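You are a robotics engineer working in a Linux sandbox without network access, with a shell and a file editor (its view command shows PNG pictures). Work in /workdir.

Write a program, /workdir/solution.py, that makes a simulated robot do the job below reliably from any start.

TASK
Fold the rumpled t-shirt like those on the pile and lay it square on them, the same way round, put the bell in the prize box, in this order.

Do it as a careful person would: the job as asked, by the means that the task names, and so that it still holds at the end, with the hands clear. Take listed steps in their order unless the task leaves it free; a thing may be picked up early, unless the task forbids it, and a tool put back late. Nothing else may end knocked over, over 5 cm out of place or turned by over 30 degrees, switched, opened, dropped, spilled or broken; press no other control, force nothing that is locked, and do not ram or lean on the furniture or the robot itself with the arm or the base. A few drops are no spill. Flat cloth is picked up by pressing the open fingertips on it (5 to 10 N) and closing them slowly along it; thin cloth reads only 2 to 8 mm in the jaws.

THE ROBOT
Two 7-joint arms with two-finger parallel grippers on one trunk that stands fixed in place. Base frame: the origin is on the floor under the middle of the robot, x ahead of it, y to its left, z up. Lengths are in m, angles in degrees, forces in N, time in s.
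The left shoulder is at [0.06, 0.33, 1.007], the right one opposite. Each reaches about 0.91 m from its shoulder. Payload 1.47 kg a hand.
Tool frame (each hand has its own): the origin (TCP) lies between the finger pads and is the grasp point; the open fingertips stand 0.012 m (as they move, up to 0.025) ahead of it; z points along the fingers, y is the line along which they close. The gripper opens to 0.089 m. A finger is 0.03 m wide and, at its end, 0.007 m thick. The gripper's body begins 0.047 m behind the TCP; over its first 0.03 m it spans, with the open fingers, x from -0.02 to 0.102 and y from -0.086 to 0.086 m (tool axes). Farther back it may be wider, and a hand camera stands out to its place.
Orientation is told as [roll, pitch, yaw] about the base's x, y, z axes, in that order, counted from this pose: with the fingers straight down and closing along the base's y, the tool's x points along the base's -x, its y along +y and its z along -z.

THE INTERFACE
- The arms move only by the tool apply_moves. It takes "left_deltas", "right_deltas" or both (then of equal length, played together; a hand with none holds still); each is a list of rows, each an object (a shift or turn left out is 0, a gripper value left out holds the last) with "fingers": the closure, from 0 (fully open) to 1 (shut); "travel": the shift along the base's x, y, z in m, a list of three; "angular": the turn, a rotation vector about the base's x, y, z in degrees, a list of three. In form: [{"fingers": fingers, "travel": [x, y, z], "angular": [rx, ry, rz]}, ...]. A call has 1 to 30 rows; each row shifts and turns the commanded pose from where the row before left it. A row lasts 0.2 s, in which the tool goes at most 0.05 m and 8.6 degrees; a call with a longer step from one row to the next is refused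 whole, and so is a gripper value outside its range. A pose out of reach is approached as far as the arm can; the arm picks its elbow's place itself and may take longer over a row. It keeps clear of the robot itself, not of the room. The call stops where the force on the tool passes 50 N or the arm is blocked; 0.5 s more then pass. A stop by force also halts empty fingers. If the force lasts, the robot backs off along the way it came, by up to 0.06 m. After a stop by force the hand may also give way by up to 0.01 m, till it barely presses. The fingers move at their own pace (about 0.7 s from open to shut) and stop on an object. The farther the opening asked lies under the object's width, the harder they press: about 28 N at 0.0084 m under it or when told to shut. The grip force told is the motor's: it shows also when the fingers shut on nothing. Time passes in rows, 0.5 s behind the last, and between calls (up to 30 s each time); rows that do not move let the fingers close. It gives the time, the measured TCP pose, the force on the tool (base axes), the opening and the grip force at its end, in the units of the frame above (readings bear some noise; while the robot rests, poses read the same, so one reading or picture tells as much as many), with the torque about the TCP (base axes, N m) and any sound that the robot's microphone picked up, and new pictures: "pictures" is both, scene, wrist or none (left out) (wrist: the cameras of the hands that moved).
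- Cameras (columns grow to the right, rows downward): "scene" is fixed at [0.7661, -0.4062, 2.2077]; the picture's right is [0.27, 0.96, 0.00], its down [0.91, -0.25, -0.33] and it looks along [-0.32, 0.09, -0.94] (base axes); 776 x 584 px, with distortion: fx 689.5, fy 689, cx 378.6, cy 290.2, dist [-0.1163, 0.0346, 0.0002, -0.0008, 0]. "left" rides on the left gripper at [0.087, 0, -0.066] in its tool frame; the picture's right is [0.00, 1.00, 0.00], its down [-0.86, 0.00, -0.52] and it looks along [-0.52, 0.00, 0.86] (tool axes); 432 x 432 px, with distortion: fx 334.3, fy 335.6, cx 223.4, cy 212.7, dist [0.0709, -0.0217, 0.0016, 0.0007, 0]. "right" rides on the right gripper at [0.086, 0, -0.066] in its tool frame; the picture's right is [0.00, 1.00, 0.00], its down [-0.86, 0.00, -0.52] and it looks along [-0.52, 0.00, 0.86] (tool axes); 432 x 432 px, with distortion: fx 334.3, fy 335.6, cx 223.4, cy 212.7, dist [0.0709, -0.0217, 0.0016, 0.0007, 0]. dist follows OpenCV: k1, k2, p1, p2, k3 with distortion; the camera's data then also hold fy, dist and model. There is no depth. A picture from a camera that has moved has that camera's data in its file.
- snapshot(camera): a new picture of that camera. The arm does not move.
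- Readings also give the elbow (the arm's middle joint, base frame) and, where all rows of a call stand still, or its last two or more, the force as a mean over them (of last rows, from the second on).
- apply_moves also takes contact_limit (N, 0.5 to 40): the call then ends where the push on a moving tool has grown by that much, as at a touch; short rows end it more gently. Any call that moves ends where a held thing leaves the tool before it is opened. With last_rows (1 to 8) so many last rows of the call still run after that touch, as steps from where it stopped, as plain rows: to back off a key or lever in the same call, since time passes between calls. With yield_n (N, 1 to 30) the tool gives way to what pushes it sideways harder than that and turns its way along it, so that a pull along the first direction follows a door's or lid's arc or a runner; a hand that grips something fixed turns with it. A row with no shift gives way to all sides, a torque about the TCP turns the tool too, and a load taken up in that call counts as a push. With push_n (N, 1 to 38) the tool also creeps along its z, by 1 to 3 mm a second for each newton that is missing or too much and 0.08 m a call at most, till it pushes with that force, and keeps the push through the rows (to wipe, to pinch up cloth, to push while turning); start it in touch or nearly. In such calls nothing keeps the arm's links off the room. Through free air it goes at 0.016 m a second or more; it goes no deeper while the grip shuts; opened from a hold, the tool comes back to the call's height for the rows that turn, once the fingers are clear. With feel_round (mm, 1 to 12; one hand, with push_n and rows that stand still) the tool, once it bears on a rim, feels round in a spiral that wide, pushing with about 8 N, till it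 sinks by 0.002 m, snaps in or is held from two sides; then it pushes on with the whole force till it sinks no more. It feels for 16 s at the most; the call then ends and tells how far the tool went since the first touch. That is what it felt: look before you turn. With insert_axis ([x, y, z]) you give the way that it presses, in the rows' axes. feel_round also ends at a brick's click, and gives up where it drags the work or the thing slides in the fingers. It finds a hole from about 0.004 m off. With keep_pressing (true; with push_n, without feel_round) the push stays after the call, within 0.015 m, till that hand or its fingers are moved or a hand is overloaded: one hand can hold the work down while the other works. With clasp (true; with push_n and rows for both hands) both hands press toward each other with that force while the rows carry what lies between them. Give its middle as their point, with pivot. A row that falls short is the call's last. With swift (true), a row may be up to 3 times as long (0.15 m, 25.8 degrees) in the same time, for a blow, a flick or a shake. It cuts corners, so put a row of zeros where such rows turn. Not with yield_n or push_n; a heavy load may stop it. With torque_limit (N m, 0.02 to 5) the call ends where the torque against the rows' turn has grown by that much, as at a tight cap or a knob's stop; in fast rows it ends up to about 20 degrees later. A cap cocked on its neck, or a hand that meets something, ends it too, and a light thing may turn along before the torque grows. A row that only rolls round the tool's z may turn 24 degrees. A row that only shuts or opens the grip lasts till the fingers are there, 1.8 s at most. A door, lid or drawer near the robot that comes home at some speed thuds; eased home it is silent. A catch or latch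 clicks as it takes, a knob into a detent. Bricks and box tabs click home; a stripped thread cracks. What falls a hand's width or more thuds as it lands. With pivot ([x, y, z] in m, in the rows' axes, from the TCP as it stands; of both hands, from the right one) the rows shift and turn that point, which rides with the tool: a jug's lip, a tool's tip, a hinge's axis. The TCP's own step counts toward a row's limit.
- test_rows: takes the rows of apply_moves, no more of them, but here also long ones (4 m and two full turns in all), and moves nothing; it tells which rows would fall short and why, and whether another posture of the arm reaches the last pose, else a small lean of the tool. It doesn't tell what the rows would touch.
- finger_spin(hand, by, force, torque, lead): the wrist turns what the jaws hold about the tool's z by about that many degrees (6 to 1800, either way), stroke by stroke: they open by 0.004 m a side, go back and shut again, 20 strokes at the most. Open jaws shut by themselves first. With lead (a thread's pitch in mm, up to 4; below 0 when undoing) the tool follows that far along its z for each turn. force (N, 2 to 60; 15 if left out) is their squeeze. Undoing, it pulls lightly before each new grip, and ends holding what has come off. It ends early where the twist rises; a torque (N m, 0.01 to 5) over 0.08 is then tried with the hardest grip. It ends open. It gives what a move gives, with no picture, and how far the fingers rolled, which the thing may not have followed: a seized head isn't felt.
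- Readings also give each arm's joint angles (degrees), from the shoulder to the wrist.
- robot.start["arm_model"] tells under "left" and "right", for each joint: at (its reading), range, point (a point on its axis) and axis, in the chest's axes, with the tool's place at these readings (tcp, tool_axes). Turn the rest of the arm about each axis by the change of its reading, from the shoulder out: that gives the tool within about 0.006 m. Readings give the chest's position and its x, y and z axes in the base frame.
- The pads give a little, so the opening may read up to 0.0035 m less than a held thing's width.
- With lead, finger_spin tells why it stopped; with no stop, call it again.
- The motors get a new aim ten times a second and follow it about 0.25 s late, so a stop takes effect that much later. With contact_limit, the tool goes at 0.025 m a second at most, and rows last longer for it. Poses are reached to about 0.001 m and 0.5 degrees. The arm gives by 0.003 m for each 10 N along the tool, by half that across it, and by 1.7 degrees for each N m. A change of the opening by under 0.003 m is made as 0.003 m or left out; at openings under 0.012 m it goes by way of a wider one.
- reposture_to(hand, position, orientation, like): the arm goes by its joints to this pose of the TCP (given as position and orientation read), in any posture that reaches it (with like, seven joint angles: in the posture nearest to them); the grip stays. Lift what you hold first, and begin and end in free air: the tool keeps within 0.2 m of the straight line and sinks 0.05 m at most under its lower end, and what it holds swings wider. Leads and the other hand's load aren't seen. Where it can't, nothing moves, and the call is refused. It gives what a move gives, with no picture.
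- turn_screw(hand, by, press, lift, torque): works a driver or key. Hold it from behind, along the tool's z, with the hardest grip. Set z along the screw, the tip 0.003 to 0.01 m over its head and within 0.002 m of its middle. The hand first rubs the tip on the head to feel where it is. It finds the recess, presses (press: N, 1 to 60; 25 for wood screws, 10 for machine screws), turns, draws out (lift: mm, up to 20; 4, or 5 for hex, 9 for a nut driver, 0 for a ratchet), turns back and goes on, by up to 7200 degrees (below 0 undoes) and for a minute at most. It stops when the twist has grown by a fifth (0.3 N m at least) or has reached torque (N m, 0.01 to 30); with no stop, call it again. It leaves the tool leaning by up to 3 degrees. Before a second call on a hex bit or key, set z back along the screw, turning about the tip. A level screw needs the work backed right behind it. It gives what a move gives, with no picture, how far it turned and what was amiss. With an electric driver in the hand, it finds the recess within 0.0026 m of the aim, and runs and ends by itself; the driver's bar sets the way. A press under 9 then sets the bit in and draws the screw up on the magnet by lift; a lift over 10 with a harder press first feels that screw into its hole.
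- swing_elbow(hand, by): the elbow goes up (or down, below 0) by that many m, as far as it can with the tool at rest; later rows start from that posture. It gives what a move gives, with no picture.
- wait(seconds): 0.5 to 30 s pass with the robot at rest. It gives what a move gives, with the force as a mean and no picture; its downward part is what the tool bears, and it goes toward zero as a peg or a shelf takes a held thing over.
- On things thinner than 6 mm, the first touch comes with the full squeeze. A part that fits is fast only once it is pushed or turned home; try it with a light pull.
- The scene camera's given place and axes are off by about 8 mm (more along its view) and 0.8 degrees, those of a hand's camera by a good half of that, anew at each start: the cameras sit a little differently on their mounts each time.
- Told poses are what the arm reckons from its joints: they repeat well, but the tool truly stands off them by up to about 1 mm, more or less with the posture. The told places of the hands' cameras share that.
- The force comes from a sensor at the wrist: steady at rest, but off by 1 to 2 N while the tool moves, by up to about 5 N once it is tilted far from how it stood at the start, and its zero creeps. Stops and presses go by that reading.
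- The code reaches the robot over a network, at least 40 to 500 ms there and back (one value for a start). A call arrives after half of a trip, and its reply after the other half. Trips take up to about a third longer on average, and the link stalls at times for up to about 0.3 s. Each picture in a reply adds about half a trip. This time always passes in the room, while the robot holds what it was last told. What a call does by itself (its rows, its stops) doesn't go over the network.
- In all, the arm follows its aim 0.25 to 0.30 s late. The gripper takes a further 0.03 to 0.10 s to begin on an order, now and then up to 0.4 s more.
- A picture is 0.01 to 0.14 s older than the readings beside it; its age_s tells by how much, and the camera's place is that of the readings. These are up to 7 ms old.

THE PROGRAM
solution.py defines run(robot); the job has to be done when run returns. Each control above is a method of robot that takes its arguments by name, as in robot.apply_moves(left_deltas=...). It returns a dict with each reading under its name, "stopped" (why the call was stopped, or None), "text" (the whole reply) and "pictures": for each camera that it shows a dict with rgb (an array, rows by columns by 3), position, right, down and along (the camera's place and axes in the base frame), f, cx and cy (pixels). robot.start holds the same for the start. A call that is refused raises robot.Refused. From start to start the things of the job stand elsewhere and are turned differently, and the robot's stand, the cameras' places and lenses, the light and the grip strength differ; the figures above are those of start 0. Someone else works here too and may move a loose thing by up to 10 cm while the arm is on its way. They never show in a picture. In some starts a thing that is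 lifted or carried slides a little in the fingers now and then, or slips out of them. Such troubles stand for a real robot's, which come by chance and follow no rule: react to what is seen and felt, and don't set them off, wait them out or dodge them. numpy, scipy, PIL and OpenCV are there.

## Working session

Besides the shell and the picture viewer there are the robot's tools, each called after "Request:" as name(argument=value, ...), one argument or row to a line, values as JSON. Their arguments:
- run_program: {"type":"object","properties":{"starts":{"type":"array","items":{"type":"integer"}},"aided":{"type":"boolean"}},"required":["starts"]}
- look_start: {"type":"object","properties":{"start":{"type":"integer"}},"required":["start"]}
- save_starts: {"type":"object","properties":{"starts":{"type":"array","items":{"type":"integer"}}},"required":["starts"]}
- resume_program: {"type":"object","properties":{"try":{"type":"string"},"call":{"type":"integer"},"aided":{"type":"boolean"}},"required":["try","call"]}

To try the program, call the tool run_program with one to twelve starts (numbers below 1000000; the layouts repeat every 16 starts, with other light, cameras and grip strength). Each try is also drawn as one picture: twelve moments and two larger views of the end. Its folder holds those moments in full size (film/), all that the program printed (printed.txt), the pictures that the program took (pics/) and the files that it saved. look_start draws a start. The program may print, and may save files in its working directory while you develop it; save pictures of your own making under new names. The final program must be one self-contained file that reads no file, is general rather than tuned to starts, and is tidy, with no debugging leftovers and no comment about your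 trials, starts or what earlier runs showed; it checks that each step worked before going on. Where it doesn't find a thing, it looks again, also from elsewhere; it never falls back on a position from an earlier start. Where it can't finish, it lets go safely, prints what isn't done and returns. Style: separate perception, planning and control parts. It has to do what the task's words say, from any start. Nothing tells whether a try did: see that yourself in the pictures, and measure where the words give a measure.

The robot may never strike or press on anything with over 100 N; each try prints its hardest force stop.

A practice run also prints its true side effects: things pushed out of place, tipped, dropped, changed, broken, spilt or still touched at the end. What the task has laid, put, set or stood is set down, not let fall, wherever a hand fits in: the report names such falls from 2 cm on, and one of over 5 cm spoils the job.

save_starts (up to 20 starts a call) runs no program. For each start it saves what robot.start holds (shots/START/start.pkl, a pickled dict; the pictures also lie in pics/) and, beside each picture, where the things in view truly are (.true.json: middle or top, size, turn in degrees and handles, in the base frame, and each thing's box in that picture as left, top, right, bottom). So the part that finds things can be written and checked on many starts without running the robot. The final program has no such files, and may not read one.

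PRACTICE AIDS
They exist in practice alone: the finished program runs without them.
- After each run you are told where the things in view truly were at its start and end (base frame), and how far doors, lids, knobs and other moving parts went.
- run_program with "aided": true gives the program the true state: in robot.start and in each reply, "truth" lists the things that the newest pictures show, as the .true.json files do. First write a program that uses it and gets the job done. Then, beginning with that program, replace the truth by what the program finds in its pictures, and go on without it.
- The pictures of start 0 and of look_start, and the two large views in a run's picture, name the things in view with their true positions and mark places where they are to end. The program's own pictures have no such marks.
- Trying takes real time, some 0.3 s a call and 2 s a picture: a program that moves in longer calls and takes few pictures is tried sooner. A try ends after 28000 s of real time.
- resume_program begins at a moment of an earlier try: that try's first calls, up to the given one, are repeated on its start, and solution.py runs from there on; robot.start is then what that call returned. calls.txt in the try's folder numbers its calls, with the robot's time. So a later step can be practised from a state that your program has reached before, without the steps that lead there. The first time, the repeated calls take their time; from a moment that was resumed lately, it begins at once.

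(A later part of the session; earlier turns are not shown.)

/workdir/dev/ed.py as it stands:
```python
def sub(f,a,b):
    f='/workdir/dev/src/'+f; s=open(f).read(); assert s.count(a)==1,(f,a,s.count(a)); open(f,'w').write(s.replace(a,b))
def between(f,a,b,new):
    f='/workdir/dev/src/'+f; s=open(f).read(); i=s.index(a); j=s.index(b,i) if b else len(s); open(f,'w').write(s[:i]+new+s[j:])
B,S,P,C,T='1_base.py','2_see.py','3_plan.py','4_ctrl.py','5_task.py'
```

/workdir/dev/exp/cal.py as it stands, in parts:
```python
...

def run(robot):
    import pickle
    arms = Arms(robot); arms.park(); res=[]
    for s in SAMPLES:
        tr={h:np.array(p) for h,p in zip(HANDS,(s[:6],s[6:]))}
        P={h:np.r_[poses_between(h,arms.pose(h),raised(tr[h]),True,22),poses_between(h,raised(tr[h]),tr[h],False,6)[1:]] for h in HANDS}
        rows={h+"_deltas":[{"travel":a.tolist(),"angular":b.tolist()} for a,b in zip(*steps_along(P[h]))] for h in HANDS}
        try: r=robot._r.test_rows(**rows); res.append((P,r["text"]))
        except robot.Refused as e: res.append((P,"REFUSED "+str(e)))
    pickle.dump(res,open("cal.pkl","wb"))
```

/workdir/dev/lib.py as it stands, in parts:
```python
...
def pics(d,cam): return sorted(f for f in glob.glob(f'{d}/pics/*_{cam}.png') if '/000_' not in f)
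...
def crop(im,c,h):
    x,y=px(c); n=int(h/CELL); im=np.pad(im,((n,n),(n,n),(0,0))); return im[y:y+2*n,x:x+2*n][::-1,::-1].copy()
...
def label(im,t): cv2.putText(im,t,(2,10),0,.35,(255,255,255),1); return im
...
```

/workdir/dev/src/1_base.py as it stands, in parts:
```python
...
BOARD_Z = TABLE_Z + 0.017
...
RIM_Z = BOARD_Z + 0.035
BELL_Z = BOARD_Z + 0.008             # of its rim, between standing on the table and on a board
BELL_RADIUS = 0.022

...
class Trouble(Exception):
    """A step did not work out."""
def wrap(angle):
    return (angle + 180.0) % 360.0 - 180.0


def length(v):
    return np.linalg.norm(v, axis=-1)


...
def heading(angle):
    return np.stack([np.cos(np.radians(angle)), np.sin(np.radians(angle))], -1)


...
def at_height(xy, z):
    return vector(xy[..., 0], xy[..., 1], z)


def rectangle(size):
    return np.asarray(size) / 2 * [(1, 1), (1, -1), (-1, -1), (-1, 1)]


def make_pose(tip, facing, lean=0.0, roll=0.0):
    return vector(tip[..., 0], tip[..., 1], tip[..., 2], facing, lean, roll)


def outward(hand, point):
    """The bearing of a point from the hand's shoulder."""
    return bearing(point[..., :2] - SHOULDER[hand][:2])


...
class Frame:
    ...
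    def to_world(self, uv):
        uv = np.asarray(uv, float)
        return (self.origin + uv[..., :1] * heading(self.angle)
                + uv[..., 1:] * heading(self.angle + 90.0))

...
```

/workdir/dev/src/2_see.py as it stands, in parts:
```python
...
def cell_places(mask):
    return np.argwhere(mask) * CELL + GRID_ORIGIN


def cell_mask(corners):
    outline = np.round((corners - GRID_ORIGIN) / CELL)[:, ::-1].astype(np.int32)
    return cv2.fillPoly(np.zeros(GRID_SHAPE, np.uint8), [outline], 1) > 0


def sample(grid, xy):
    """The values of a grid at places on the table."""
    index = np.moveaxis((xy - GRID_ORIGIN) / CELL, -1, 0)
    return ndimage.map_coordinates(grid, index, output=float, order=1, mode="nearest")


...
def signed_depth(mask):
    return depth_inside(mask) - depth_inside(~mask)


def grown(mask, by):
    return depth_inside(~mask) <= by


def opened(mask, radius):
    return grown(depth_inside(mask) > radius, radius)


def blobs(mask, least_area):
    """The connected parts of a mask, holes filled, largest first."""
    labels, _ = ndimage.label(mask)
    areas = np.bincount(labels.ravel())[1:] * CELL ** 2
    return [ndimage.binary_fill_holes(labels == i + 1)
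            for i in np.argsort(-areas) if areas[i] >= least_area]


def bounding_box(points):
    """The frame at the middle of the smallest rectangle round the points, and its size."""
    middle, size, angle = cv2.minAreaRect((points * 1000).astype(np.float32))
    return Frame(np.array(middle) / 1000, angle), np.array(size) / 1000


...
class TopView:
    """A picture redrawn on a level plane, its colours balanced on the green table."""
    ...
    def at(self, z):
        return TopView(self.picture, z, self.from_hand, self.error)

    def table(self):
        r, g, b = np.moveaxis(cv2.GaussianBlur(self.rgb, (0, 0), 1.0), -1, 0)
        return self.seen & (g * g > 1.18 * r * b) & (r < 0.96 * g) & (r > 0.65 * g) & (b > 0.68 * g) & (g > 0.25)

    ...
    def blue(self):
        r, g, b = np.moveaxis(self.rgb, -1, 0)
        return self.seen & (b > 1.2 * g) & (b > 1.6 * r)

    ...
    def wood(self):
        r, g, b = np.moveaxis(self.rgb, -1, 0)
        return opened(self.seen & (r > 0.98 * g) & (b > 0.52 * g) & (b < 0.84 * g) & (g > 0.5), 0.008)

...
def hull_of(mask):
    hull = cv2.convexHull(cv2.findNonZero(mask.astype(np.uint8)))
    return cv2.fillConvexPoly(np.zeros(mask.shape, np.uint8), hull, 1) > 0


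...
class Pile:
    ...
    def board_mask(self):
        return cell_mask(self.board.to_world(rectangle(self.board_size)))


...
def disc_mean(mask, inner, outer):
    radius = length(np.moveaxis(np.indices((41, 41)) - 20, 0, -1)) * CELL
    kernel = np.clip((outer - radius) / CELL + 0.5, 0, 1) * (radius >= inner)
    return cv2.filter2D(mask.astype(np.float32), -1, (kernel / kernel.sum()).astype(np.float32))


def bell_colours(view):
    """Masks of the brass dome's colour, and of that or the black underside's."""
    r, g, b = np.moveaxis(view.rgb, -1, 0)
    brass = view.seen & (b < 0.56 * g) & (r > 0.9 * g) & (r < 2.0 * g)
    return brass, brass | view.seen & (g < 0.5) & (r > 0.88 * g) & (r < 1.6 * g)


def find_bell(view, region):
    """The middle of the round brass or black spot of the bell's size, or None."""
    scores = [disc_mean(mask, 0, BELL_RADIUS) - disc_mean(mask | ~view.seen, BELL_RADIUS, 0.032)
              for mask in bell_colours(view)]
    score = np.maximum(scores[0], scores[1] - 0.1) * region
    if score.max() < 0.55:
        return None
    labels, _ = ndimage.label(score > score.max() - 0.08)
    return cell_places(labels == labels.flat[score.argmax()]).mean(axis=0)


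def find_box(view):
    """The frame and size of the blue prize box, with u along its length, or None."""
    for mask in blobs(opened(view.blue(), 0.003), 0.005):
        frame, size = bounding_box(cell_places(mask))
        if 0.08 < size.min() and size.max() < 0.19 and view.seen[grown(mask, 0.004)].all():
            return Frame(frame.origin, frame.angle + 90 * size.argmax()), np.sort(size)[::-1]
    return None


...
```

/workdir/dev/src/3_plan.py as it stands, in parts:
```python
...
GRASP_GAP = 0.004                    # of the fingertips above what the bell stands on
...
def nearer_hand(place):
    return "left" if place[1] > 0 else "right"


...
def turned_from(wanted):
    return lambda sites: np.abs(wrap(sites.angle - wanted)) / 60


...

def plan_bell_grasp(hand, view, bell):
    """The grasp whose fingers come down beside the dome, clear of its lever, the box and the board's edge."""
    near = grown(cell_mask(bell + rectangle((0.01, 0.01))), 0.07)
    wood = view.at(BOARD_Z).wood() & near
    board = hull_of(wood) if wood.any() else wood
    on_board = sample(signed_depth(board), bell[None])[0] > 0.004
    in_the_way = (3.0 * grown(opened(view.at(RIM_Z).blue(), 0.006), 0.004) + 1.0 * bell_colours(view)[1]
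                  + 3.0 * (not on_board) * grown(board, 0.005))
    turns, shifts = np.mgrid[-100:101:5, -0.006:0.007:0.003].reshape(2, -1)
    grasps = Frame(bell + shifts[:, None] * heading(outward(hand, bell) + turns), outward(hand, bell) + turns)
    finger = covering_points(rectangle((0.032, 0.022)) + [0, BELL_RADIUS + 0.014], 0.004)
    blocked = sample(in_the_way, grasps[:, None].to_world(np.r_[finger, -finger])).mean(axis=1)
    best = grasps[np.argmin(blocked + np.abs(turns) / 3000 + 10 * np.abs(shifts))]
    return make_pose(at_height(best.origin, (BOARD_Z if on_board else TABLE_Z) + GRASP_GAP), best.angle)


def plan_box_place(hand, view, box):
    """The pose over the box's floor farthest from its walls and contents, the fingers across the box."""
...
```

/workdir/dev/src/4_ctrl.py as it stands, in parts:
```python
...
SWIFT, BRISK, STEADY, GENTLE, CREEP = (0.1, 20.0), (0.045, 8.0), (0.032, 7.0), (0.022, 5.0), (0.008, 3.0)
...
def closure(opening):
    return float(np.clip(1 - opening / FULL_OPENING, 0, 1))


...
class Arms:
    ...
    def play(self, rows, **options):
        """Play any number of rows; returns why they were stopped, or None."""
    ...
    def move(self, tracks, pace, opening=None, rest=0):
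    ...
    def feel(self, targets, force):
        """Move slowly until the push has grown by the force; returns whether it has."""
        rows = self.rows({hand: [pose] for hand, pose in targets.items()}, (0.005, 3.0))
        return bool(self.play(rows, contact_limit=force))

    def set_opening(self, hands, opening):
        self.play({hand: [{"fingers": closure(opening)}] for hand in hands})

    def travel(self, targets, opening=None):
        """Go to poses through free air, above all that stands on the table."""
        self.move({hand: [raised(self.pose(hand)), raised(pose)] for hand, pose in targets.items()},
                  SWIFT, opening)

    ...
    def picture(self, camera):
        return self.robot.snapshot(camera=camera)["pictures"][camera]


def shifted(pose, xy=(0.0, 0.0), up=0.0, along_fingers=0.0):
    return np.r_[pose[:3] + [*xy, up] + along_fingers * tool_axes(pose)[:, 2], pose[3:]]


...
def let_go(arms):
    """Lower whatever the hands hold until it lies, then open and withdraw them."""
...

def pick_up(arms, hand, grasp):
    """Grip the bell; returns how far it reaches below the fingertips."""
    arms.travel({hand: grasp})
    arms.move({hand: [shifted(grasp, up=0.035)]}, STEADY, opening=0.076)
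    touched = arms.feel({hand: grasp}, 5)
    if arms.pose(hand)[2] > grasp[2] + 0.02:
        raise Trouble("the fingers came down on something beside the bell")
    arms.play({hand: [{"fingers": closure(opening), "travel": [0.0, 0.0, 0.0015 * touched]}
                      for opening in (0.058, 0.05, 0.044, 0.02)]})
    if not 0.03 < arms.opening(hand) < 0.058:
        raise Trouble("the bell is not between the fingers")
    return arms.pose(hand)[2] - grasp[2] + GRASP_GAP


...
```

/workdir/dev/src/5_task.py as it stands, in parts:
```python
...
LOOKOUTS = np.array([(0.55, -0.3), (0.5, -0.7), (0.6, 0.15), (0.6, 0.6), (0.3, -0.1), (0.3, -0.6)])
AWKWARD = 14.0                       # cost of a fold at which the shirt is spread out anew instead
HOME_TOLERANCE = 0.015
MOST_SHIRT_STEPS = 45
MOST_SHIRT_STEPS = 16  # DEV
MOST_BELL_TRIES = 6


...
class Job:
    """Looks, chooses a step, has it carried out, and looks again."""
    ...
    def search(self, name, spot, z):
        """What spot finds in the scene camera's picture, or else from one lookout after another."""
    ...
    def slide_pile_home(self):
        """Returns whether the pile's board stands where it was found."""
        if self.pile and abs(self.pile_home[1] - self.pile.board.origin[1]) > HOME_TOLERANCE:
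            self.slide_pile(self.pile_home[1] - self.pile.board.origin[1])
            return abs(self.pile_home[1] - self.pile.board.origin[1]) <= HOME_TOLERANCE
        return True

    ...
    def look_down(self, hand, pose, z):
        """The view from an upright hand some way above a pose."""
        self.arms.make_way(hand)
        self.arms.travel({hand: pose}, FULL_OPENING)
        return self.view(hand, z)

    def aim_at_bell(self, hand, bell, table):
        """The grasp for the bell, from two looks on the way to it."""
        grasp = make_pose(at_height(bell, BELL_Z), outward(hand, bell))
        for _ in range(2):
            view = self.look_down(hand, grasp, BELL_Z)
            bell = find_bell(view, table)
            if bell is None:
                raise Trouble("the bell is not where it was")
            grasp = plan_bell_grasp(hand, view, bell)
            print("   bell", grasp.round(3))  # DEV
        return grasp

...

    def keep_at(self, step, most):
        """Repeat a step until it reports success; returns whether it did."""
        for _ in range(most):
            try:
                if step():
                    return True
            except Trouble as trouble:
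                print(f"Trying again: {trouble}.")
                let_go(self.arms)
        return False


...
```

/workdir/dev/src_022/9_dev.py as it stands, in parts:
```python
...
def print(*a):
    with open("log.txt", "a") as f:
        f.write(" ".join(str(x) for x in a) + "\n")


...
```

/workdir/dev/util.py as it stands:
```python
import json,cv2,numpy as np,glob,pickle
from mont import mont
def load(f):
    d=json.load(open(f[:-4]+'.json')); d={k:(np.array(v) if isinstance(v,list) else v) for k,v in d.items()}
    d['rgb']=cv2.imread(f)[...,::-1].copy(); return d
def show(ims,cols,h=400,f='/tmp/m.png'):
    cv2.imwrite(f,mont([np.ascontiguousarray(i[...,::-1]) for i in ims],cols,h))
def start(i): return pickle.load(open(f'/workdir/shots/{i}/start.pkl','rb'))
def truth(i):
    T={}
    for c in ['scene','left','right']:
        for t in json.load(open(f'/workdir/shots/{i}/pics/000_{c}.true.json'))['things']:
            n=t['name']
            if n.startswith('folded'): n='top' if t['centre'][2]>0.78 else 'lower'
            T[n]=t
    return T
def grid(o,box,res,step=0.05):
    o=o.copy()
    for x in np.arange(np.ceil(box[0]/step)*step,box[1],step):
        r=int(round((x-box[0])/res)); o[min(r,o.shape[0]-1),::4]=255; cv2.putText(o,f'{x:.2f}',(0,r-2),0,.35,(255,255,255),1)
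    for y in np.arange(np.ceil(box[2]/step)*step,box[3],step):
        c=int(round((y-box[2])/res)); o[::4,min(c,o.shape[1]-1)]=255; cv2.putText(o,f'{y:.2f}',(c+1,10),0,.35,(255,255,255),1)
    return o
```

```bash
cd /workdir/dev && python3 - <<'E'
exec(open('ed.py').read())
sub(P,"np.abs(wrap(sites.angle - wanted)) / 60","np.abs(wrap(sites.angle - wanted)) / 45")
sub(T,"AWKWARD = 14.0 ","AWKWARD = 22.0 ")
E
cat > /tmp/t5.py <<'E'
exec(open('/workdir/dev/lib.py').read())
ims=[]
for d in sorted(glob.glob('/workdir/runs/022_*')):
    P=[f for f in sorted(glob.glob(d+'/pics/*.png'),key=lambda f:int(os.path.basename(f).split('_')[0])) if '/000_' not in f]; k=-1; n=0
    for l in open(d+'/log.txt'):
        if '] snapshot' in l: k+=1
        if l.startswith('   bell'):
            n+=1
            if n==2:
                im=load(P[k])['rgb'][20:300,70:370].copy(); ims.append(label(np.ascontiguousarray(im),d[-2:]+l[7:40])); print(d[-2:],P[k][-14:],l.strip())
show(ims,6,280)
for i in range(16):
    T={t['name']:t for f in glob.glob(f'/workdir/shots/{i}/pics/*.true.json') for t in (lambda j:j if isinstance(j,list) else j['things'])(json.load(open(f)))}
    print(i,{k:v for k,v in T.get('bell',{}).items() if k not in('name','box')},{k:v for k,v in T.get('prize board',{}).items() if k not in('name','box')})
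E
python3 /tmp/t5.py
```

```text
32 /217_right.png bell [  0.302  -0.516   0.744 -42.633   0.      0.   ]
34 /284_right.png bell [  0.305  -0.486   0.744 -62.532   0.      0.   ]
35 /300_right.png bell [ 0.228 -0.298  0.744  0.548  0.     0.   ]
36 /282_right.png bell [2.6800e-01 2.9000e-02 7.6100e-01 6.4916e+01 0.0000e+00 0.0000e+00]
37 /185_right.png bell [ 0.275 -0.414  0.761 13.752  0.     0.   ]
39 /284_right.png bell [ 0.52  -0.286  0.761 -4.443  0.     0.   ]
40 /169_right.png bell [  0.312  -0.399   0.744 -46.074   0.      0.   ]
42 /168_right.png bell [ 0.372 -0.199  0.761 22.776  0.     0.   ]
44 /214_right.png bell [ 0.4   -0.115  0.761 17.307  0.     0.   ]
45 /169_right.png bell [ 0.327 -0.307  0.744 -0.184  0.     0.   ]
46 /266_right.png bell [ 0.332 -0.221  0.744  1.625  0.     0.   ]
47 /199_right.png bell [  0.76   -0.828   0.744 -35.434   0.      0.   ]
0 {'centre': [0.301, -0.515, 0.754], 'size': [0.054, 0.044, 0.032], 'yaw': 15.0, 'tilt': 160, 'foot_top_z': [0.73, 0.779]} {'centre': [0.305, -0.706, 0.748], 'size': [0.27, 0.13, 0.017], 'yaw': -92.0, 'tilt': 0, 'foot_top_z': [0.74, 0.757]}
1 {'centre': [0.39, -0.21, 0.773], 'size': [0.054, 0.044, 0.032], 'yaw': 10.0, 'tilt': 0, 'foot_top_z': [0.757, 0.789]} {'centre': [0.371, -0.331, 0.748], 'size': [0.27, 0.13, 0.017], 'yaw': -88.0, 'tilt': 0, 'foot_top_z': [0.74, 0.757]}
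2 {'centre': [0.298, -0.479, 0.759], 'size': [0.054, 0.044, 0.032], 'yaw': 146.0, 'tilt': 14, 'foot_top_z': [0.736, 0.783]} {'centre': [0.365, -0.637, 0.748], 'size': [0.27, 0.13, 0.017], 'yaw': -87.0, 'tilt': 0, 'foot_top_z': [0.74, 0.757]}
3 {'centre': [0.231, -0.294, 0.756], 'size': [0.054, 0.044, 0.032], 'yaw': 121.0, 'tilt': 0, 'foot_top_z': [0.74, 0.772]} {'centre': [0.322, -0.358, 0.748], 'size': [0.27, 0.13, 0.017], 'yaw': -89.0, 'tilt': 0, 'foot_top_z': [0.74, 0.757]}
4 {'centre': [0.282, 0.034, 0.773], 'size': [0.054, 0.044, 0.032], 'yaw': -123.0, 'tilt': 0, 'foot_top_z': [0.757, 0.789]} {'centre': [0.319, -0.059, 0.748], 'size': [0.27, 0.13, 0.017], 'yaw': -93.0, 'tilt': 0, 'foot_top_z': [0.74, 0.757]}
5 {'centre': [0.275, -0.418, 0.773], 'size': [0.054, 0.044, 0.032], 'yaw': -135.0, 'tilt': 0, 'foot_top_z': [0.757, 0.789]} {'centre': [0.312, -0.517, 0.748], 'size': [0.27, 0.13, 0.017], 'yaw': -86.0, 'tilt': 0, 'foot_top_z': [0.74, 0.757]}
6 {'centre': [0.298, -0.492, 0.773], 'size': [0.054, 0.044, 0.032], 'yaw': -127.0, 'tilt': 0, 'foot_top_z': [0.757, 0.789]} {'centre': [0.331, -0.558, 0.748], 'size': [0.27, 0.13, 0.017], 'yaw': -91.0, 'tilt': 0, 'foot_top_z': [0.74, 0.757]}
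7 {'centre': [0.457, -0.254, 0.773], 'size': [0.054, 0.044, 0.032], 'yaw': 55.0, 'tilt': 0, 'foot_top_z': [0.757, 0.789]} {'centre': [0.419, -0.371, 0.748], 'size': [0.27, 0.13, 0.017], 'yaw': -94.0, 'tilt': 0, 'foot_top_z': [0.74, 0.757]}
8 {'centre': [0.317, -0.41, 0.773], 'size': [0.054, 0.044, 0.032], 'yaw': -111.0, 'tilt': 0, 'foot_top_z': [0.757, 0.789]} {'centre': [0.362, -0.519, 0.748], 'size': [0.27, 0.13, 0.017], 'yaw': -88.0, 'tilt': 0, 'foot_top_z': [0.74, 0.757]}
9 {'centre': [0.273, -0.196, 0.773], 'size': [0.054, 0.044, 0.032], 'yaw': 142.0, 'tilt': 0, 'foot_top_z': [0.757, 0.789]} {'centre': [0.32, -0.301, 0.748], 'size': [0.27, 0.13, 0.017], 'yaw': -89.0, 'tilt': 0, 'foot_top_z': [0.74, 0.757]}
10 {'centre': [0.383, -0.195, 0.773], 'size': [0.054, 0.044, 0.032], 'yaw': 33.0, 'tilt': 0, 'foot_top_z': [0.757, 0.789]} {'centre': [0.422, -0.274, 0.748], 'size': [0.27, 0.13, 0.017], 'yaw': -93.0, 'tilt': 0, 'foot_top_z': [0.74, 0.757]}
11 {'centre': [0.312, -0.196, 0.773], 'size': [0.054, 0.044, 0.032], 'yaw': -118.0, 'tilt': 0, 'foot_top_z': [0.757, 0.789]} {'centre': [0.318, -0.311, 0.748], 'size': [0.27, 0.13, 0.017], 'yaw': -92.0, 'tilt': 0, 'foot_top_z': [0.74, 0.757]}
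12 {'centre': [0.404, -0.119, 0.773], 'size': [0.054, 0.044, 0.032], 'yaw': -33.0, 'tilt': 0, 'foot_top_z': [0.757, 0.789]} {'centre': [0.366, -0.238, 0.748], 'size': [0.27, 0.13, 0.017], 'yaw': -95.0, 'tilt': 0, 'foot_top_z': [0.74, 0.757]}
13 {'centre': [0.332, -0.312, 0.764], 'size': [0.054, 0.044, 0.032], 'yaw': -58.0, 'tilt': 30, 'foot_top_z': [0.734, 0.795]} {'centre': [0.421, -0.394, 0.748], 'size': [0.27, 0.13, 0.017], 'yaw': -87.0, 'tilt': 0, 'foot_top_z': [0.74, 0.757]}
14 {'centre': [0.327, -0.229, 0.759], 'size': [0.054, 0.044, 0.032], 'yaw': -107.0, 'tilt': 15, 'foot_top_z': [0.736, 0.782]} {'centre': [0.425, -0.314, 0.748], 'size': [0.27, 0.13, 0.017], 'yaw': -85.0, 'tilt': 0, 'foot_top_z': [0.74, 0.757]}
15 {'centre': [0.389, -0.053, 0.754], 'size': [0.054, 0.044, 0.032], 'yaw': 176.0, 'tilt': 160, 'foot_top_z': [0.73, 0.779]} {'centre': [0.37, -0.242, 0.748], 'size': [0.27, 0.13, 0.017], 'yaw': -94.0, 'tilt': 0, 'foot_top_z': [0.74, 0.757]}
```

View /tmp/m.png

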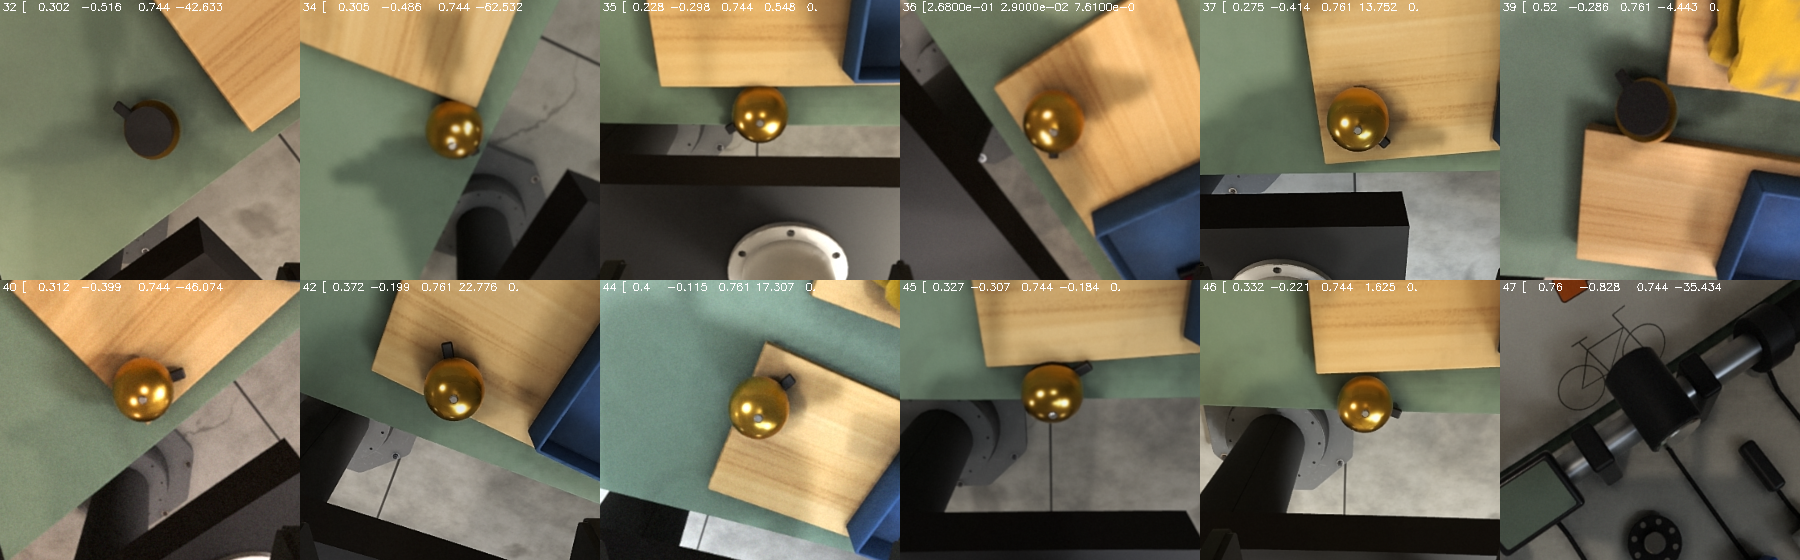

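```bash
cd /workdir && for s in 37 39; do echo == $s; grep -n "box_bell\|   bell\|Trying\|snapshot" runs/022_start$s/log.txt | awk '/box_bell/{f=1} f' | sed 's/keep_at>//; s/ q=.*\]//' | cut -c1-170 | head -42; done
```

```text
== 37
190:  [143] box_bell>look_down>travel>move t=372 rt=3 | r [0.387,-0.606,0.992] [-40,0,0] w=88.8 F=[0.0,0.1,0.1] 
191:  [144] snapshot right
194:  [146] snapshot scene
197:  [148] snapshot right
199:   bell [ 0.274 -0.413  0.761 -1.14   0.     0.   ]
201:  [150] snapshot right
203:   bell [ 0.275 -0.414  0.761 13.752  0.     0.   ]
204:  [151] box_bell>pick_up>travel>move t=382 rt=2 | r [0.275,-0.414,0.909] [14,0,0] w=88.8 F=[0.1,0.2,0.3] 
205:  [152] box_bell>pick_up>move t=383 rt=2 | r [0.275,-0.414,0.797] [14,0,0] w=75.9 F=[0.1,-0.2,-0.1] 
206:  [153] box_bell>pick_up>feel t=385 rt=2 | r [0.275,-0.414,0.774] [14,0,0] w=75.9 F=[-0.4,0.5,1.2] stopped in row 7 (right hand): the force on the tool changed by as 
207:  [154] box_bell>pick_up t=386 rt=1 | r [0.275,-0.414,0.781] [14,0,0] w=20.5 F=[0.7,-0.3,0.0] 
208:Trying again: the bell is not between the fingers.
211:  [157] snapshot scene
213:  [158] box_bell>look_down>travel>move t=393 rt=2 | r [0.39,-0.602,0.991] [-40,0,0] w=88.8 F=[0.4,-0.6,-0.1] 
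214:  [159] snapshot right
217:  [161] snapshot scene
220:  [163] snapshot right
222:   bell [  0.308  -0.463   0.761 -48.125   0.      0.   ]
224:  [165] snapshot right
226:   bell [  0.31   -0.461   0.761 -87.699   0.      0.   ]
227:  [166] box_bell>pick_up>travel>move t=402 rt=2 | r [0.31,-0.462,0.91] [-88,0,0] w=88.8 F=[-0.1,-0.3,0.1] 
228:  [167] box_bell>pick_up>move t=404 rt=2 | r [0.31,-0.46,0.796] [-87,0,0] w=75.9 F=[-0.2,0.2,0.1] 
229:  [168] box_bell>pick_up>feel t=406 rt=2 | r [0.311,-0.461,0.761] [-88,0,0] w=75.9 F=[0.0,0.1,0.0] 
230:  [169] box_bell>pick_up t=407 rt=2 | r [0.311,-0.461,0.761] [-88,0,0] w=43.9 F=[0.0,1.0,0.7] 
231:  [170] box_bell>set_down>move t=408 rt=2 | r [0.31,-0.462,0.81] [-88,0,0] w=43.9 F=[-0.1,0.0,-0.4] 
232:  [171] box_bell>set_down>move t=411 rt=3 | r [0.318,-0.561,0.81] [-86,0,0] w=43.9 F=[0.0,0.0,-0.5] 
233:  [172] box_bell>set_down>feel t=414 rt=5 | r [0.318,-0.561,0.765] [-86,0,0] w=43.9 F=[0.3,0.4,1.2] stopped in row 11 (right hand): the force on the tool changed by a
234:  [173] box_bell>set_down>set_opening t=415 rt=1 | r [0.318,-0.561,0.765] [-86,0,0] w=58.4 F=[0.4,-0.2,0.2] 
235:  [174] box_bell>set_down>move t=417 rt=2 | r [0.318,-0.563,0.84] [-86,0,0] w=58.4 F=[0.2,0.0,0.2] 
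236:  [175] box_bell>look_down>travel>move t=418 rt=2 | r [0.389,-0.603,0.992] [-39,0,0] w=88.8 F=[-0.2,0.2,-0.7] 
237:  [176] snapshot right
241:  [179] snapshot scene
== 39
351:  [224] box_bell>look_down>travel>move t=664 rt=2 | r [0.459,-0.453,0.992] [-17,0,0] w=88.3 F=[-0.1,-0.1,-0.3] 
353:  [225] snapshot right
357:  [227] snapshot scene
361:  [229] snapshot right
363:   bell [ 0.52  -0.286  0.761 -4.42   0.     0.   ]
366:  [231] snapshot right
368:Trying again: the bell is not where it was.
373:  [234] snapshot scene
375:  [235] box_bell>look_down>travel>move t=681 rt=2 | r [0.46,-0.45,0.993] [-17,0,0] w=88.3 F=[-0.6,0.4,-0.3] 
377:  [236] snapshot right
381:  [238] snapshot scene
385:  [240] snapshot right
387:   bell [ 0.52  -0.286  0.761 -4.443  0.     0.   ]
390:  [242] snapshot right
392:Trying again: the bell is not where it was.
397:  [245] snapshot scene
399:  [246] box_bell>look_down>travel>move t=701 rt=2 | r [0.457,-0.454,0.993] [-17,0,0] w=88.3 F=[-0.4,0.1,-0.4] 
401:  [247] snapshot right
405:  [249] snapshot scene
409:  [251] snapshot right
411:   bell [ 0.52  -0.285  0.761 -4.339  0.     0.   ]
414:  [253] snapshot right
416:Trying again: the bell is not where it was.
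421:  [256] snapshot scene
423:  [257] box_bell>look_down>travel>move t=720 rt=3 | r [0.456,-0.454,0.993] [-17,0,0] w=88.3 F=[-0.4,0.2,-0.3] 
425:  [258] snapshot right
429:  [260] snapshot scene
433:  [262] snapshot right
435:   bell [ 0.514 -0.286  0.761 75.595  0.     0.   ]
438:  [264] snapshot right
440:   bell [ 0.513 -0.286  0.761  5.609  0.     0.   ]
441:  [265] box_bell>pick_up>travel>move t=734 rt=3 | r [0.513,-0.284,0.909] [6,0,0] w=88.3 F=[-0.4,0.0,-0.3] 
443:  [266] box_bell>pick_up>move t=736 rt=1 | r [0.514,-0.285,0.796] [6,0,0] w=76.4 F=[-0.4,0.2,-0.2] 
445:  [267] box_bell>pick_up>feel t=739 rt=2 | r [0.513,-0.286,0.761] [6,0,0] w=76.4 F=[-0.4,0.3,-0.2] 
447:  [268] box_bell>pick_up t=741 rt=2 | r [0.513,-0.286,0.762] [6,0,0] w=41.3 F=[-0.1,0.4,1.1] 
449:  [269] box_bell>set_down>move t=743 rt=2 | r [0.513,-0.286,0.81] [6,0,0] w=41.3 F=[-0.2,0.2,-0.8] 
451:  [270] box_bell>set_down>move t=748 rt=5 | r [0.418,-0.418,0.81] [-94,0,0] w=40.8 F=[-0.4,0.2,-0.7] 
453:  [271] box_bell>set_down>feel t=750 rt=3 | r [0.419,-0.417,0.783] [-94,0,0] w=40.8 F=[-0.4,0.1,0.6] stopped in row 8 (right hand): the force on the tool changed by a
455:  [272] box_bell>set_down>set_opening t=752 rt=1 | r [0.418,-0.417,0.783] [-95,0,0] w=55.1 F=[-0.4,0.2,-0.3] 
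457:  [273] box_bell>set_down>move t=753 rt=1 | r [0.418,-0.417,0.84] [-95,0,0] w=55.1 F=[-0.7,0.1,-0.5] 
459:  [274] box_bell>look_down>travel>move t=755 rt=1 | r [0.46,-0.451,0.992] [-17,0,0] w=88.8 F=[-0.2,0.1,-0.5] 
461:  [275] snapshot right
```

```bash
cd /workdir/dev && cat > belldata.py <<'E'
# bell-stage pictures of a run: (start, file, kind)
def bell_pics(run):
    for d in sorted(glob.glob(f'/workdir/runs/{run}_*')):
        P=[f for f in sorted(glob.glob(d+'/pics/*.png'),key=lambda f:int(os.path.basename(f).split('_')[0])) if '/000_' not in f]; k=-1; last=''
        for l in open(d+'/log.txt'):
            if '] snapshot' in l:
                k+=1
                if 'scene' not in l and ('bell' in last): yield int(d.split('start')[1]),P[k],'aim' if 'aim_at' in last else 'box' if 'look_down' in last else 'wide'
            elif l.startswith('  ['): last=l
E
cat > /tmp/t6.py <<'E'
exec(open('/workdir/dev/lib.py').read()); exec(open('/workdir/dev/belldata.py').read())
ims=[]; last={}; first={}
for s,f,k in bell_pics('022'):
    if k=='box': last[s]=f; first.setdefault(s,f)
for s in (32,39,47,35,40,44):
    ims.append(label(np.ascontiguousarray(load(last[s])['rgb']),str(s)))
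show(ims,6,300)
E
python3 /tmp/t6.py
```

```text
(no output)
```

View /tmp/m.png

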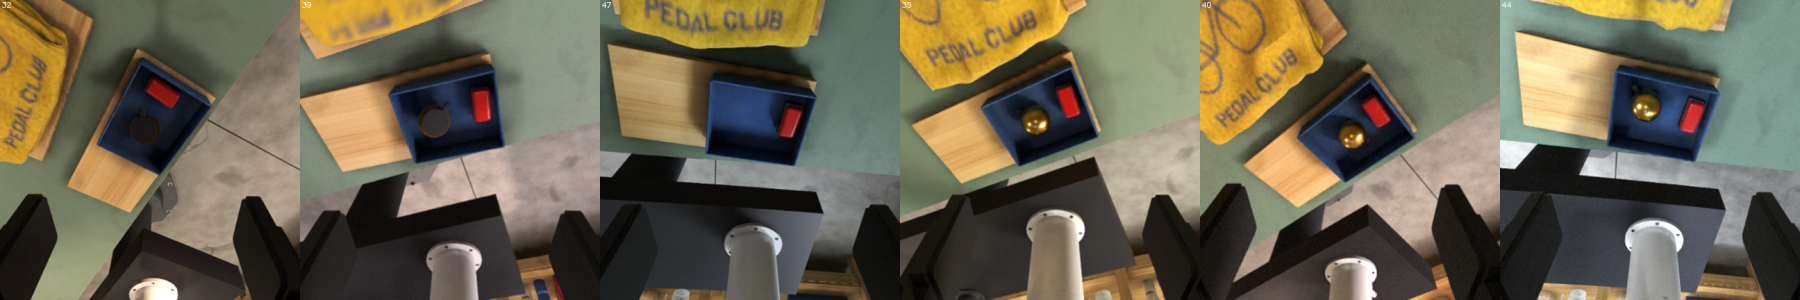

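```bash
cd /workdir/dev && cat > /tmp/t7.py <<'E'
exec(open('/workdir/dev/lib.py').read()); exec(open('/workdir/dev/belldata.py').read())
ims=[]
R='/workdir/runs/022_start'
L=[(R+'39/pics/284_right.png',(.52,-.286))]
B=[(s,f,k) for s,f,k in bell_pics('022')]
print([(s,f[-14:],k) for s,f,k in B if s in(39,)][:6])
L+=[([f for s,f,k in B if s==39 and k=='aim'][1],(.52,-.286)),([f for s,f,k in B if s==39 and k=='box'][-1],(.418,-.417)),([f for s,f,k in B if s==32 and k=='aim'][1],(.302,-.516))]
L+=[([f for s,f,k in B if s==32 and k=='box'][-1],(.305,-.735)),(pics(R+'47','scene')[0],(.385,-.054)),(pics(R+'47','scene')[-1],(.385,-.054)),(pics(R+'32','scene')[0],(.302,-.516))]
for f,c in L:
    v=TopView(load(f),BELL_Z,'scene' not in f); c=np.array(c)
    a,b=bell_colours(v); im=np.clip(v.rgb**.5*150,0,255).astype(np.uint8); m=im.copy(); m[b]=(255,255,255); m[a]=(255,255,0)
    ims.append(np.vstack([crop(im,c,.07),crop(m,c,.07)]))
    k=cell_mask(c+rectangle((.012,.012))); x=np.median(v.rgb[k],0); print(f[-26:],x,x/x[1],find_bell(v,grown(k,.05)))
show(ims,8,420)
E
python3 /tmp/t7.py
```

```text
[(39, '/269_right.png', 'box'), (39, '/273_right.png', 'aim'), (39, '/275_right.png', 'aim'), (39, '/280_right.png', 'box'), (39, '/284_right.png', 'aim'), (39, '/286_right.png', 'aim')]
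start39/pics/284_right.png [0.24  0.234 0.224] [1.025 1.    0.957] [ 0.514 -0.283]
start39/pics/275_right.png [0.24  0.24  0.228] [1.    1.    0.952] [ 0.514 -0.283]
start39/pics/332_right.png [0.326 0.335 0.335] [0.975 1.    1.002] None
start32/pics/217_right.png [0.312 0.32  0.318] [0.975 1.    0.995] [ 0.302 -0.513]
start32/pics/229_right.png [0.211 0.213 0.209] [0.992 1.    0.979] [ 0.308 -0.744]
start47/pics/005_scene.png [0.409 0.425 0.437] [0.963 1.    1.029] [ 0.392 -0.051]
start47/pics/266_scene.png [0.42  0.435 0.449] [0.966 1.    1.032] [ 0.385 -0.051]
start32/pics/004_scene.png [0.353 0.364 0.359] [0.969 1.    0.986] [ 0.294 -0.516]
```

View /tmp/m.png

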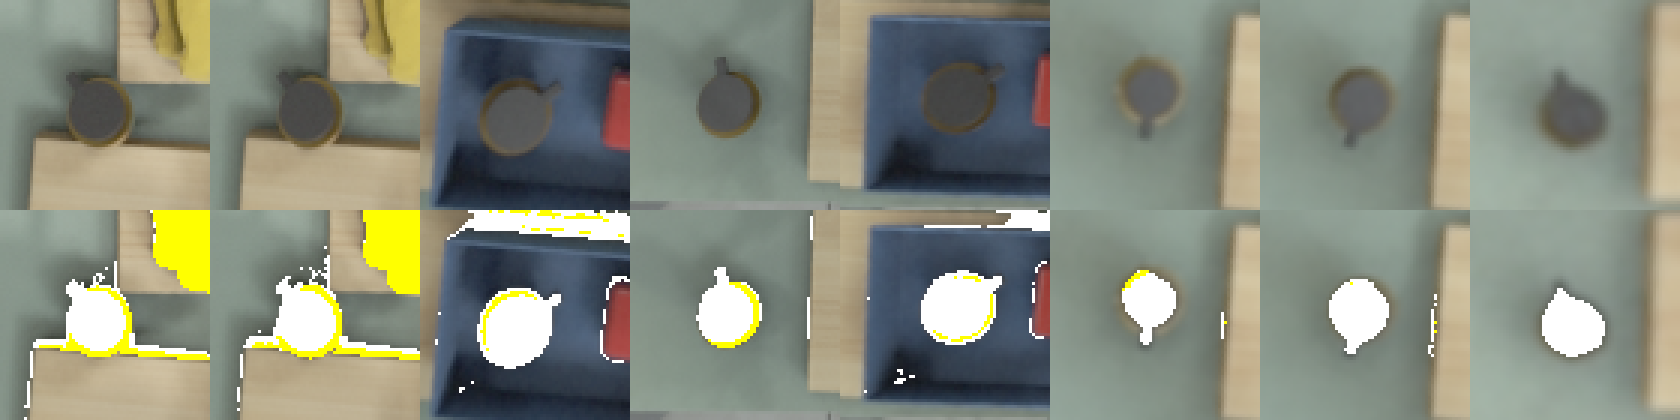

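```bash
cd /workdir/dev && python3 - <<'E'
exec(open('ed.py').read())
sub(B,"""BELL_Z = BOARD_Z + 0.008             # of its rim, between standing on the table and on a board
""","""BELL_MIDDLE = 0.013                  # above what it stands on
""")
between(S,"def find_bell(view, region):","def find_box",'''def find_bell(view, region):
    """The middle of a round brass or black spot of the bell's size on table, board or box, or None."""
    scores = [disc_mean(mask, 0, BELL_RADIUS) - disc_mean(mask & grown(region, 0.02) | ~view.seen, 0.026, 0.034)
              for mask in bell_colours(view)]
    on_ground = disc_mean(view.table() | view.wood() | view.blue(), 0.028, 0.04) > 0.3
    score = np.maximum(scores[0], scores[1] - 0.1) * region * on_ground
    if score.max() < 0.55:
        return None
    labels, _ = ndimage.label(score > score.max() - 0.08)
    return cell_places(labels == labels.flat[score.argmax()]).mean(axis=0)


def find_boards(view):
    """The mask of the wooden boards, with the corners that things on them hide."""
    boxes = [bounding_box(cell_places(mask)) for mask in blobs(view.at(BOARD_Z).wood(), 0.004)]
    return np.any([cell_mask(frame.to_world(rectangle(size))) for frame, size in boxes], axis=0)


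''')
between(P,"def plan_bell_grasp(hand, view, bell):","    turns, shifts =",'''def plan_bell_grasp(hand, view, bell, boards):
    """The grasp whose fingers come down beside the dome, clear of its lever, the box and the boards' edges."""
    on_board = sample(signed_depth(boards), bell[None])[0] > -0.004
    in_the_way = (3.0 * grown(opened(view.at(RIM_Z).blue(), 0.006), 0.004) + 1.0 * bell_colours(view)[1]
                  + 3.0 * (not on_board) * grown(boards, 0.005))
''')
between(C,"def pick_up(arms, hand, grasp):",None,'''def hover(arms, hand, grasp):
    arms.travel({hand: grasp})
    arms.move({hand: [shifted(grasp, up=0.045)]}, STEADY)


def pick_up(arms, hand, grasp):
    """Grip the bell from just above it; returns how far it reaches below the fingertips."""
    arms.set_opening([hand], 0.076)
    touched = arms.feel({hand: grasp}, 4)
    if arms.pose(hand)[2] > grasp[2] + 0.02:
        raise Trouble("the fingers came down on something beside the bell")
    arms.play({hand: [{"fingers": closure(opening), "travel": [0.0, 0.0, 0.0015 * touched]}
                      for opening in (0.058, 0.05, 0.044, 0.02)]})
    if not 0.03 < arms.opening(hand) < 0.056:
        raise Trouble("the bell is not between the fingers")
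    return arms.pose(hand)[2] - grasp[2] + GRASP_GAP


def carry(arms, hand, place, hang):
    """Carry the bell just over the box's rim, and lower it until it meets something."""
    for pose in (arms.pose(hand), place):
        arms.move({hand: [shifted(pose, up=RIM_Z + 0.013 + hang - pose[2])]}, GENTLE)
        if arms.opening(hand) < 0.03:
            raise Trouble("the bell slipped out")
    arms.feel({hand: place}, 3)


def set_down(arms, hand, place, hang):
    """Stand the bell on the box's floor, or back where it was if something is in the way."""
    taken_at = arms.pose(hand)
    carry(arms, hand, place, hang)
    if arms.pose(hand)[2] - hang > RIM_Z - 0.008:
        carry(arms, hand, taken_at, hang)
    arms.set_opening([hand], arms.opening(hand) + 0.014)
    arms.move({hand: [shifted(arms.pose(hand), up=0.07)]}, GENTLE)
''')
between(T,"    def aim_at_bell(","    def keep_at(",'''    def approach_bell(self, hand, bell, region, boards):
        """Bring the hand just above the bell, looking on the way; returns the grasp."""
        grasp = make_pose(at_height(bell, BOARD_Z), outward(hand, bell))
        for _ in range(2):
            view = self.look_down(hand, grasp, grasp[2] - GRASP_GAP + BELL_MIDDLE)
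            bell = find_bell(view, region)
            if bell is None:
                raise Trouble("the bell is not where it was")
            grasp = plan_bell_grasp(hand, view, bell, boards)
            print("   bell", grasp.round(3).tolist())  # DEV
        hover(self.arms, hand, grasp)
        below = find_bell(self.view(hand, view.z), region)
        print("   below", below, bell)  # DEV
        if below is None or length(below - bell) > 0.012:
            raise Trouble("the bell is no longer under the hand")
        return grasp

    def box_bell(self):
        """Returns whether the bell is seen in the box afterwards."""
        place = self.search("prize box", find_box, RIM_Z)[0].origin
        hand = nearer_hand(place)
        facing = outward(hand, place)
        over_box = make_pose(at_height(place + 0.06 * heading(facing), RIM_Z + 0.2), facing)
        view = self.look_down(hand, over_box, RIM_Z)
        box = find_box(view)
        if box is None:
            raise Trouble("the prize box is not where it seemed to be")
        inside = cell_mask(box[0].to_world(rectangle(box[1] - 0.03)))
        if find_bell(view.at(BOARD_Z + BELL_MIDDLE), inside) is not None:
            return True
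        region = grown(hull_of(opened(self.clear, 0.03)), 0.01) & grown(inside, BELL_RANGE)
        bell = self.search("bell", lambda other: find_bell(other, region), BOARD_Z + BELL_MIDDLE)
        grasp = self.approach_bell(hand, bell, region, find_boards(view) | self.pile.board_mask())
        hang = pick_up(self.arms, hand, grasp)
        set_down(self.arms, hand, plan_box_place(hand, view, box), hang)
        return find_bell(self.look_down(hand, over_box, BOARD_Z + BELL_MIDDLE), inside) is not None

''')
sub(T,"MOST_BELL_TRIES = 6\n","MOST_BELL_TRIES = 8\nBELL_RANGE = 0.4                     # from the box, within which the bell is looked for\n")
between(T,"def run(robot):",None,'''def run(robot):
    job = Job(robot)
    if job.keep_at(job.survey, 3):
        if not job.keep_at(job.advance_shirt, MOST_SHIRT_STEPS):
            print("Not done: the t-shirt does not lie folded on the pile.")
        if not job.keep_at(job.slide_pile_home, 4):
            print("Not done: the pile's board is not back in its place.")
        if not job.keep_at(job.box_bell, MOST_BELL_TRIES):
            print("Not done: the bell is not in the prize box.")
    else:
        print("Not done: the t-shirt is not folded and the bell is not in the prize box.")
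    let_go(job.arms)
    job.arms.picture("scene")  # DEV
''')
sub(T,"if self.pile and abs(","if abs(")
E
cat > /tmp/t8.py <<'E'
exec(open('/workdir/dev/lib.py').read()); exec(open('/workdir/dev/belldata.py').read())
TR={}
for i in range(16):
    TR[i]={t['name']:t for f in glob.glob(f'/workdir/shots/{i}/pics/*.true.json') for t in (lambda j:j if isinstance(j,list) else j['things'])(json.load(open(f)))}
B=list(bell_pics('022'))
for d in sorted(glob.glob('/workdir/runs/022_*'))+sorted(glob.glob('/workdir/runs/016_*'))+sorted(glob.glob('/workdir/runs/013_*')):
    s=int(d.split('start')[1]); T=TR[s%16]; c=np.array(T['bell']['centre'][:2])
    v=TopView(load(pics(d,'scene')[0]),BOARD_Z+BELL_MIDDLE,False); box=find_box(v.at(RIM_Z))
    if box is None: print(s,'no box'); continue
    inside = cell_mask(box[0].to_world(rectangle(box[1] - 0.03)))
    clear=v.table()
    region = grown(hull_of(opened(clear, 0.03)), 0.01) & grown(inside, BELL_RANGE)
    b=find_bell(v,region); f=find_bell(v,region&~grown(cell_mask(c+rectangle((.01,.01))),.07))
    out=f"{d[-12:]} scene {None if b is None else (b-c).round(3)} false {f}"
    if '022' in d:
        boards=None
        for ss,p,k in B:
            if ss!=s: continue
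            w=TopView(load(p),BOARD_Z+BELL_MIDDLE)
            if k=='box':
                bx=find_box(w.at(RIM_Z)); boards=find_boards(w); out+=' B'+str(int(find_bell(w,cell_mask(bx[0].to_world(rectangle(bx[1]-.03)))) is not None))
            elif k=='aim':
                w=w.at(T['bell']['centre'][2]-.003); b=find_bell(w,grown(region,.01))
                out+=' -' if b is None else f" {((b-c)*1000).round().astype(int)}{sample(signed_depth(boards),b[None])[0]*1000:.0f}"
    print(out)
E
python3 /tmp/t8.py
```

```text
/022_start32 scene [-0.007  0.002] false [ 0.208 -1.027] B0 [-2  5]-59 [-3  5]-58 B1
/022_start34 scene [-0.001 -0.009] false None B0 [3 0]-17 [5 0]-17 B1
/022_start35 scene [-0.012 -0.017] false None B0 [ 2 -7]-23 [ 2 -7]-23 B1
/022_start36 scene [-0.003  0.011] false None B0 [-12   0]28 [-12   0]28 B1
/022_start37 scene [0.028 0.018] false [ 0.27  -0.722] B0 [6 3]33 [6 3]33 B0 [ 40 -47]45 [ 39 -48]44 B1
/022_start39 scene [-0.014 -0.008] false [0.311 0.008] B0 [ 59 -28]-21 [ 60 -29]-22 B0 [ 60 -29]-23 [ 60 -29]-23 B0 [ 60 -29]-23 [ 60 -29]-23 B0 [ 60 -29]-23 [ 56 -29]-19 B1 B1 [ -45 -158]-46 B1 [ -45 -158]-46
/022_start40 scene [ 0.019 -0.002] false None B0 [9 8]18 [10  5]21 B0 [18 -3]21 [18 -5]21 B1
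/022_start42 scene [-0.015 -0.017] false None B0 [2 4]15 [2 4]15 B1
/022_start44 scene [-0.018  0.003] false None B0 [-2  7]10 [-2  5]12 B1
/022_start45 scene [-0.019 -0.01 ] false None B0 [5 7]-15 [5 7]-15 B1
/022_start46 scene [ 0.015 -0.005] false None B0 [6 0]-21 [4 0]-23 B1
/022_start47 scene [0.002 0.003] false None B0 - - B0 - - B0 - - B0 - B0 - - B0 - -
s/016_start0 scene [-0.014 -0.008] false None
s/016_start1 scene [-0.02   0.001] false None
/016_start10 scene [-0.03  -0.012] false None
/016_start12 scene [-0.019  0.014] false None
/016_start13 scene [ 0.003 -0.011] false None
/016_start15 scene [ 0.013 -0.007] false None
s/016_start2 scene [0.015 0.006] false None
s/016_start3 scene [0.003 0.012] false None
s/016_start4 scene [ 0.019 -0.042] false None
s/016_start5 scene [0.006 0.01 ] false None
s/016_start7 scene [-0.014 -0.023] false None
s/016_start9 scene [0.007 0.014] false None
/013_start16 scene [-0.002 -0.004] false None
/013_start17 scene [-0.008 -0.012] false None
/013_start18 scene [ 0.009 -0.016] false [ 0.285 -0.909]
/013_start19 scene [ 0.025 -0.006] false None
/013_start20 scene [ 0.005 -0.013] false None
/013_start23 scene [ 0.007 -0.03 ] false None
/013_start24 scene [ 0.004 -0.009] false None
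/013_start27 scene [0.002 0.008] false None
/013_start28 scene [-0.014  0.   ] false None
/013_start29 scene [0.007 0.008] false None
/013_start30 scene [-0.     0.011] false None
/013_start31 scene [-0.011 -0.009] false None
```

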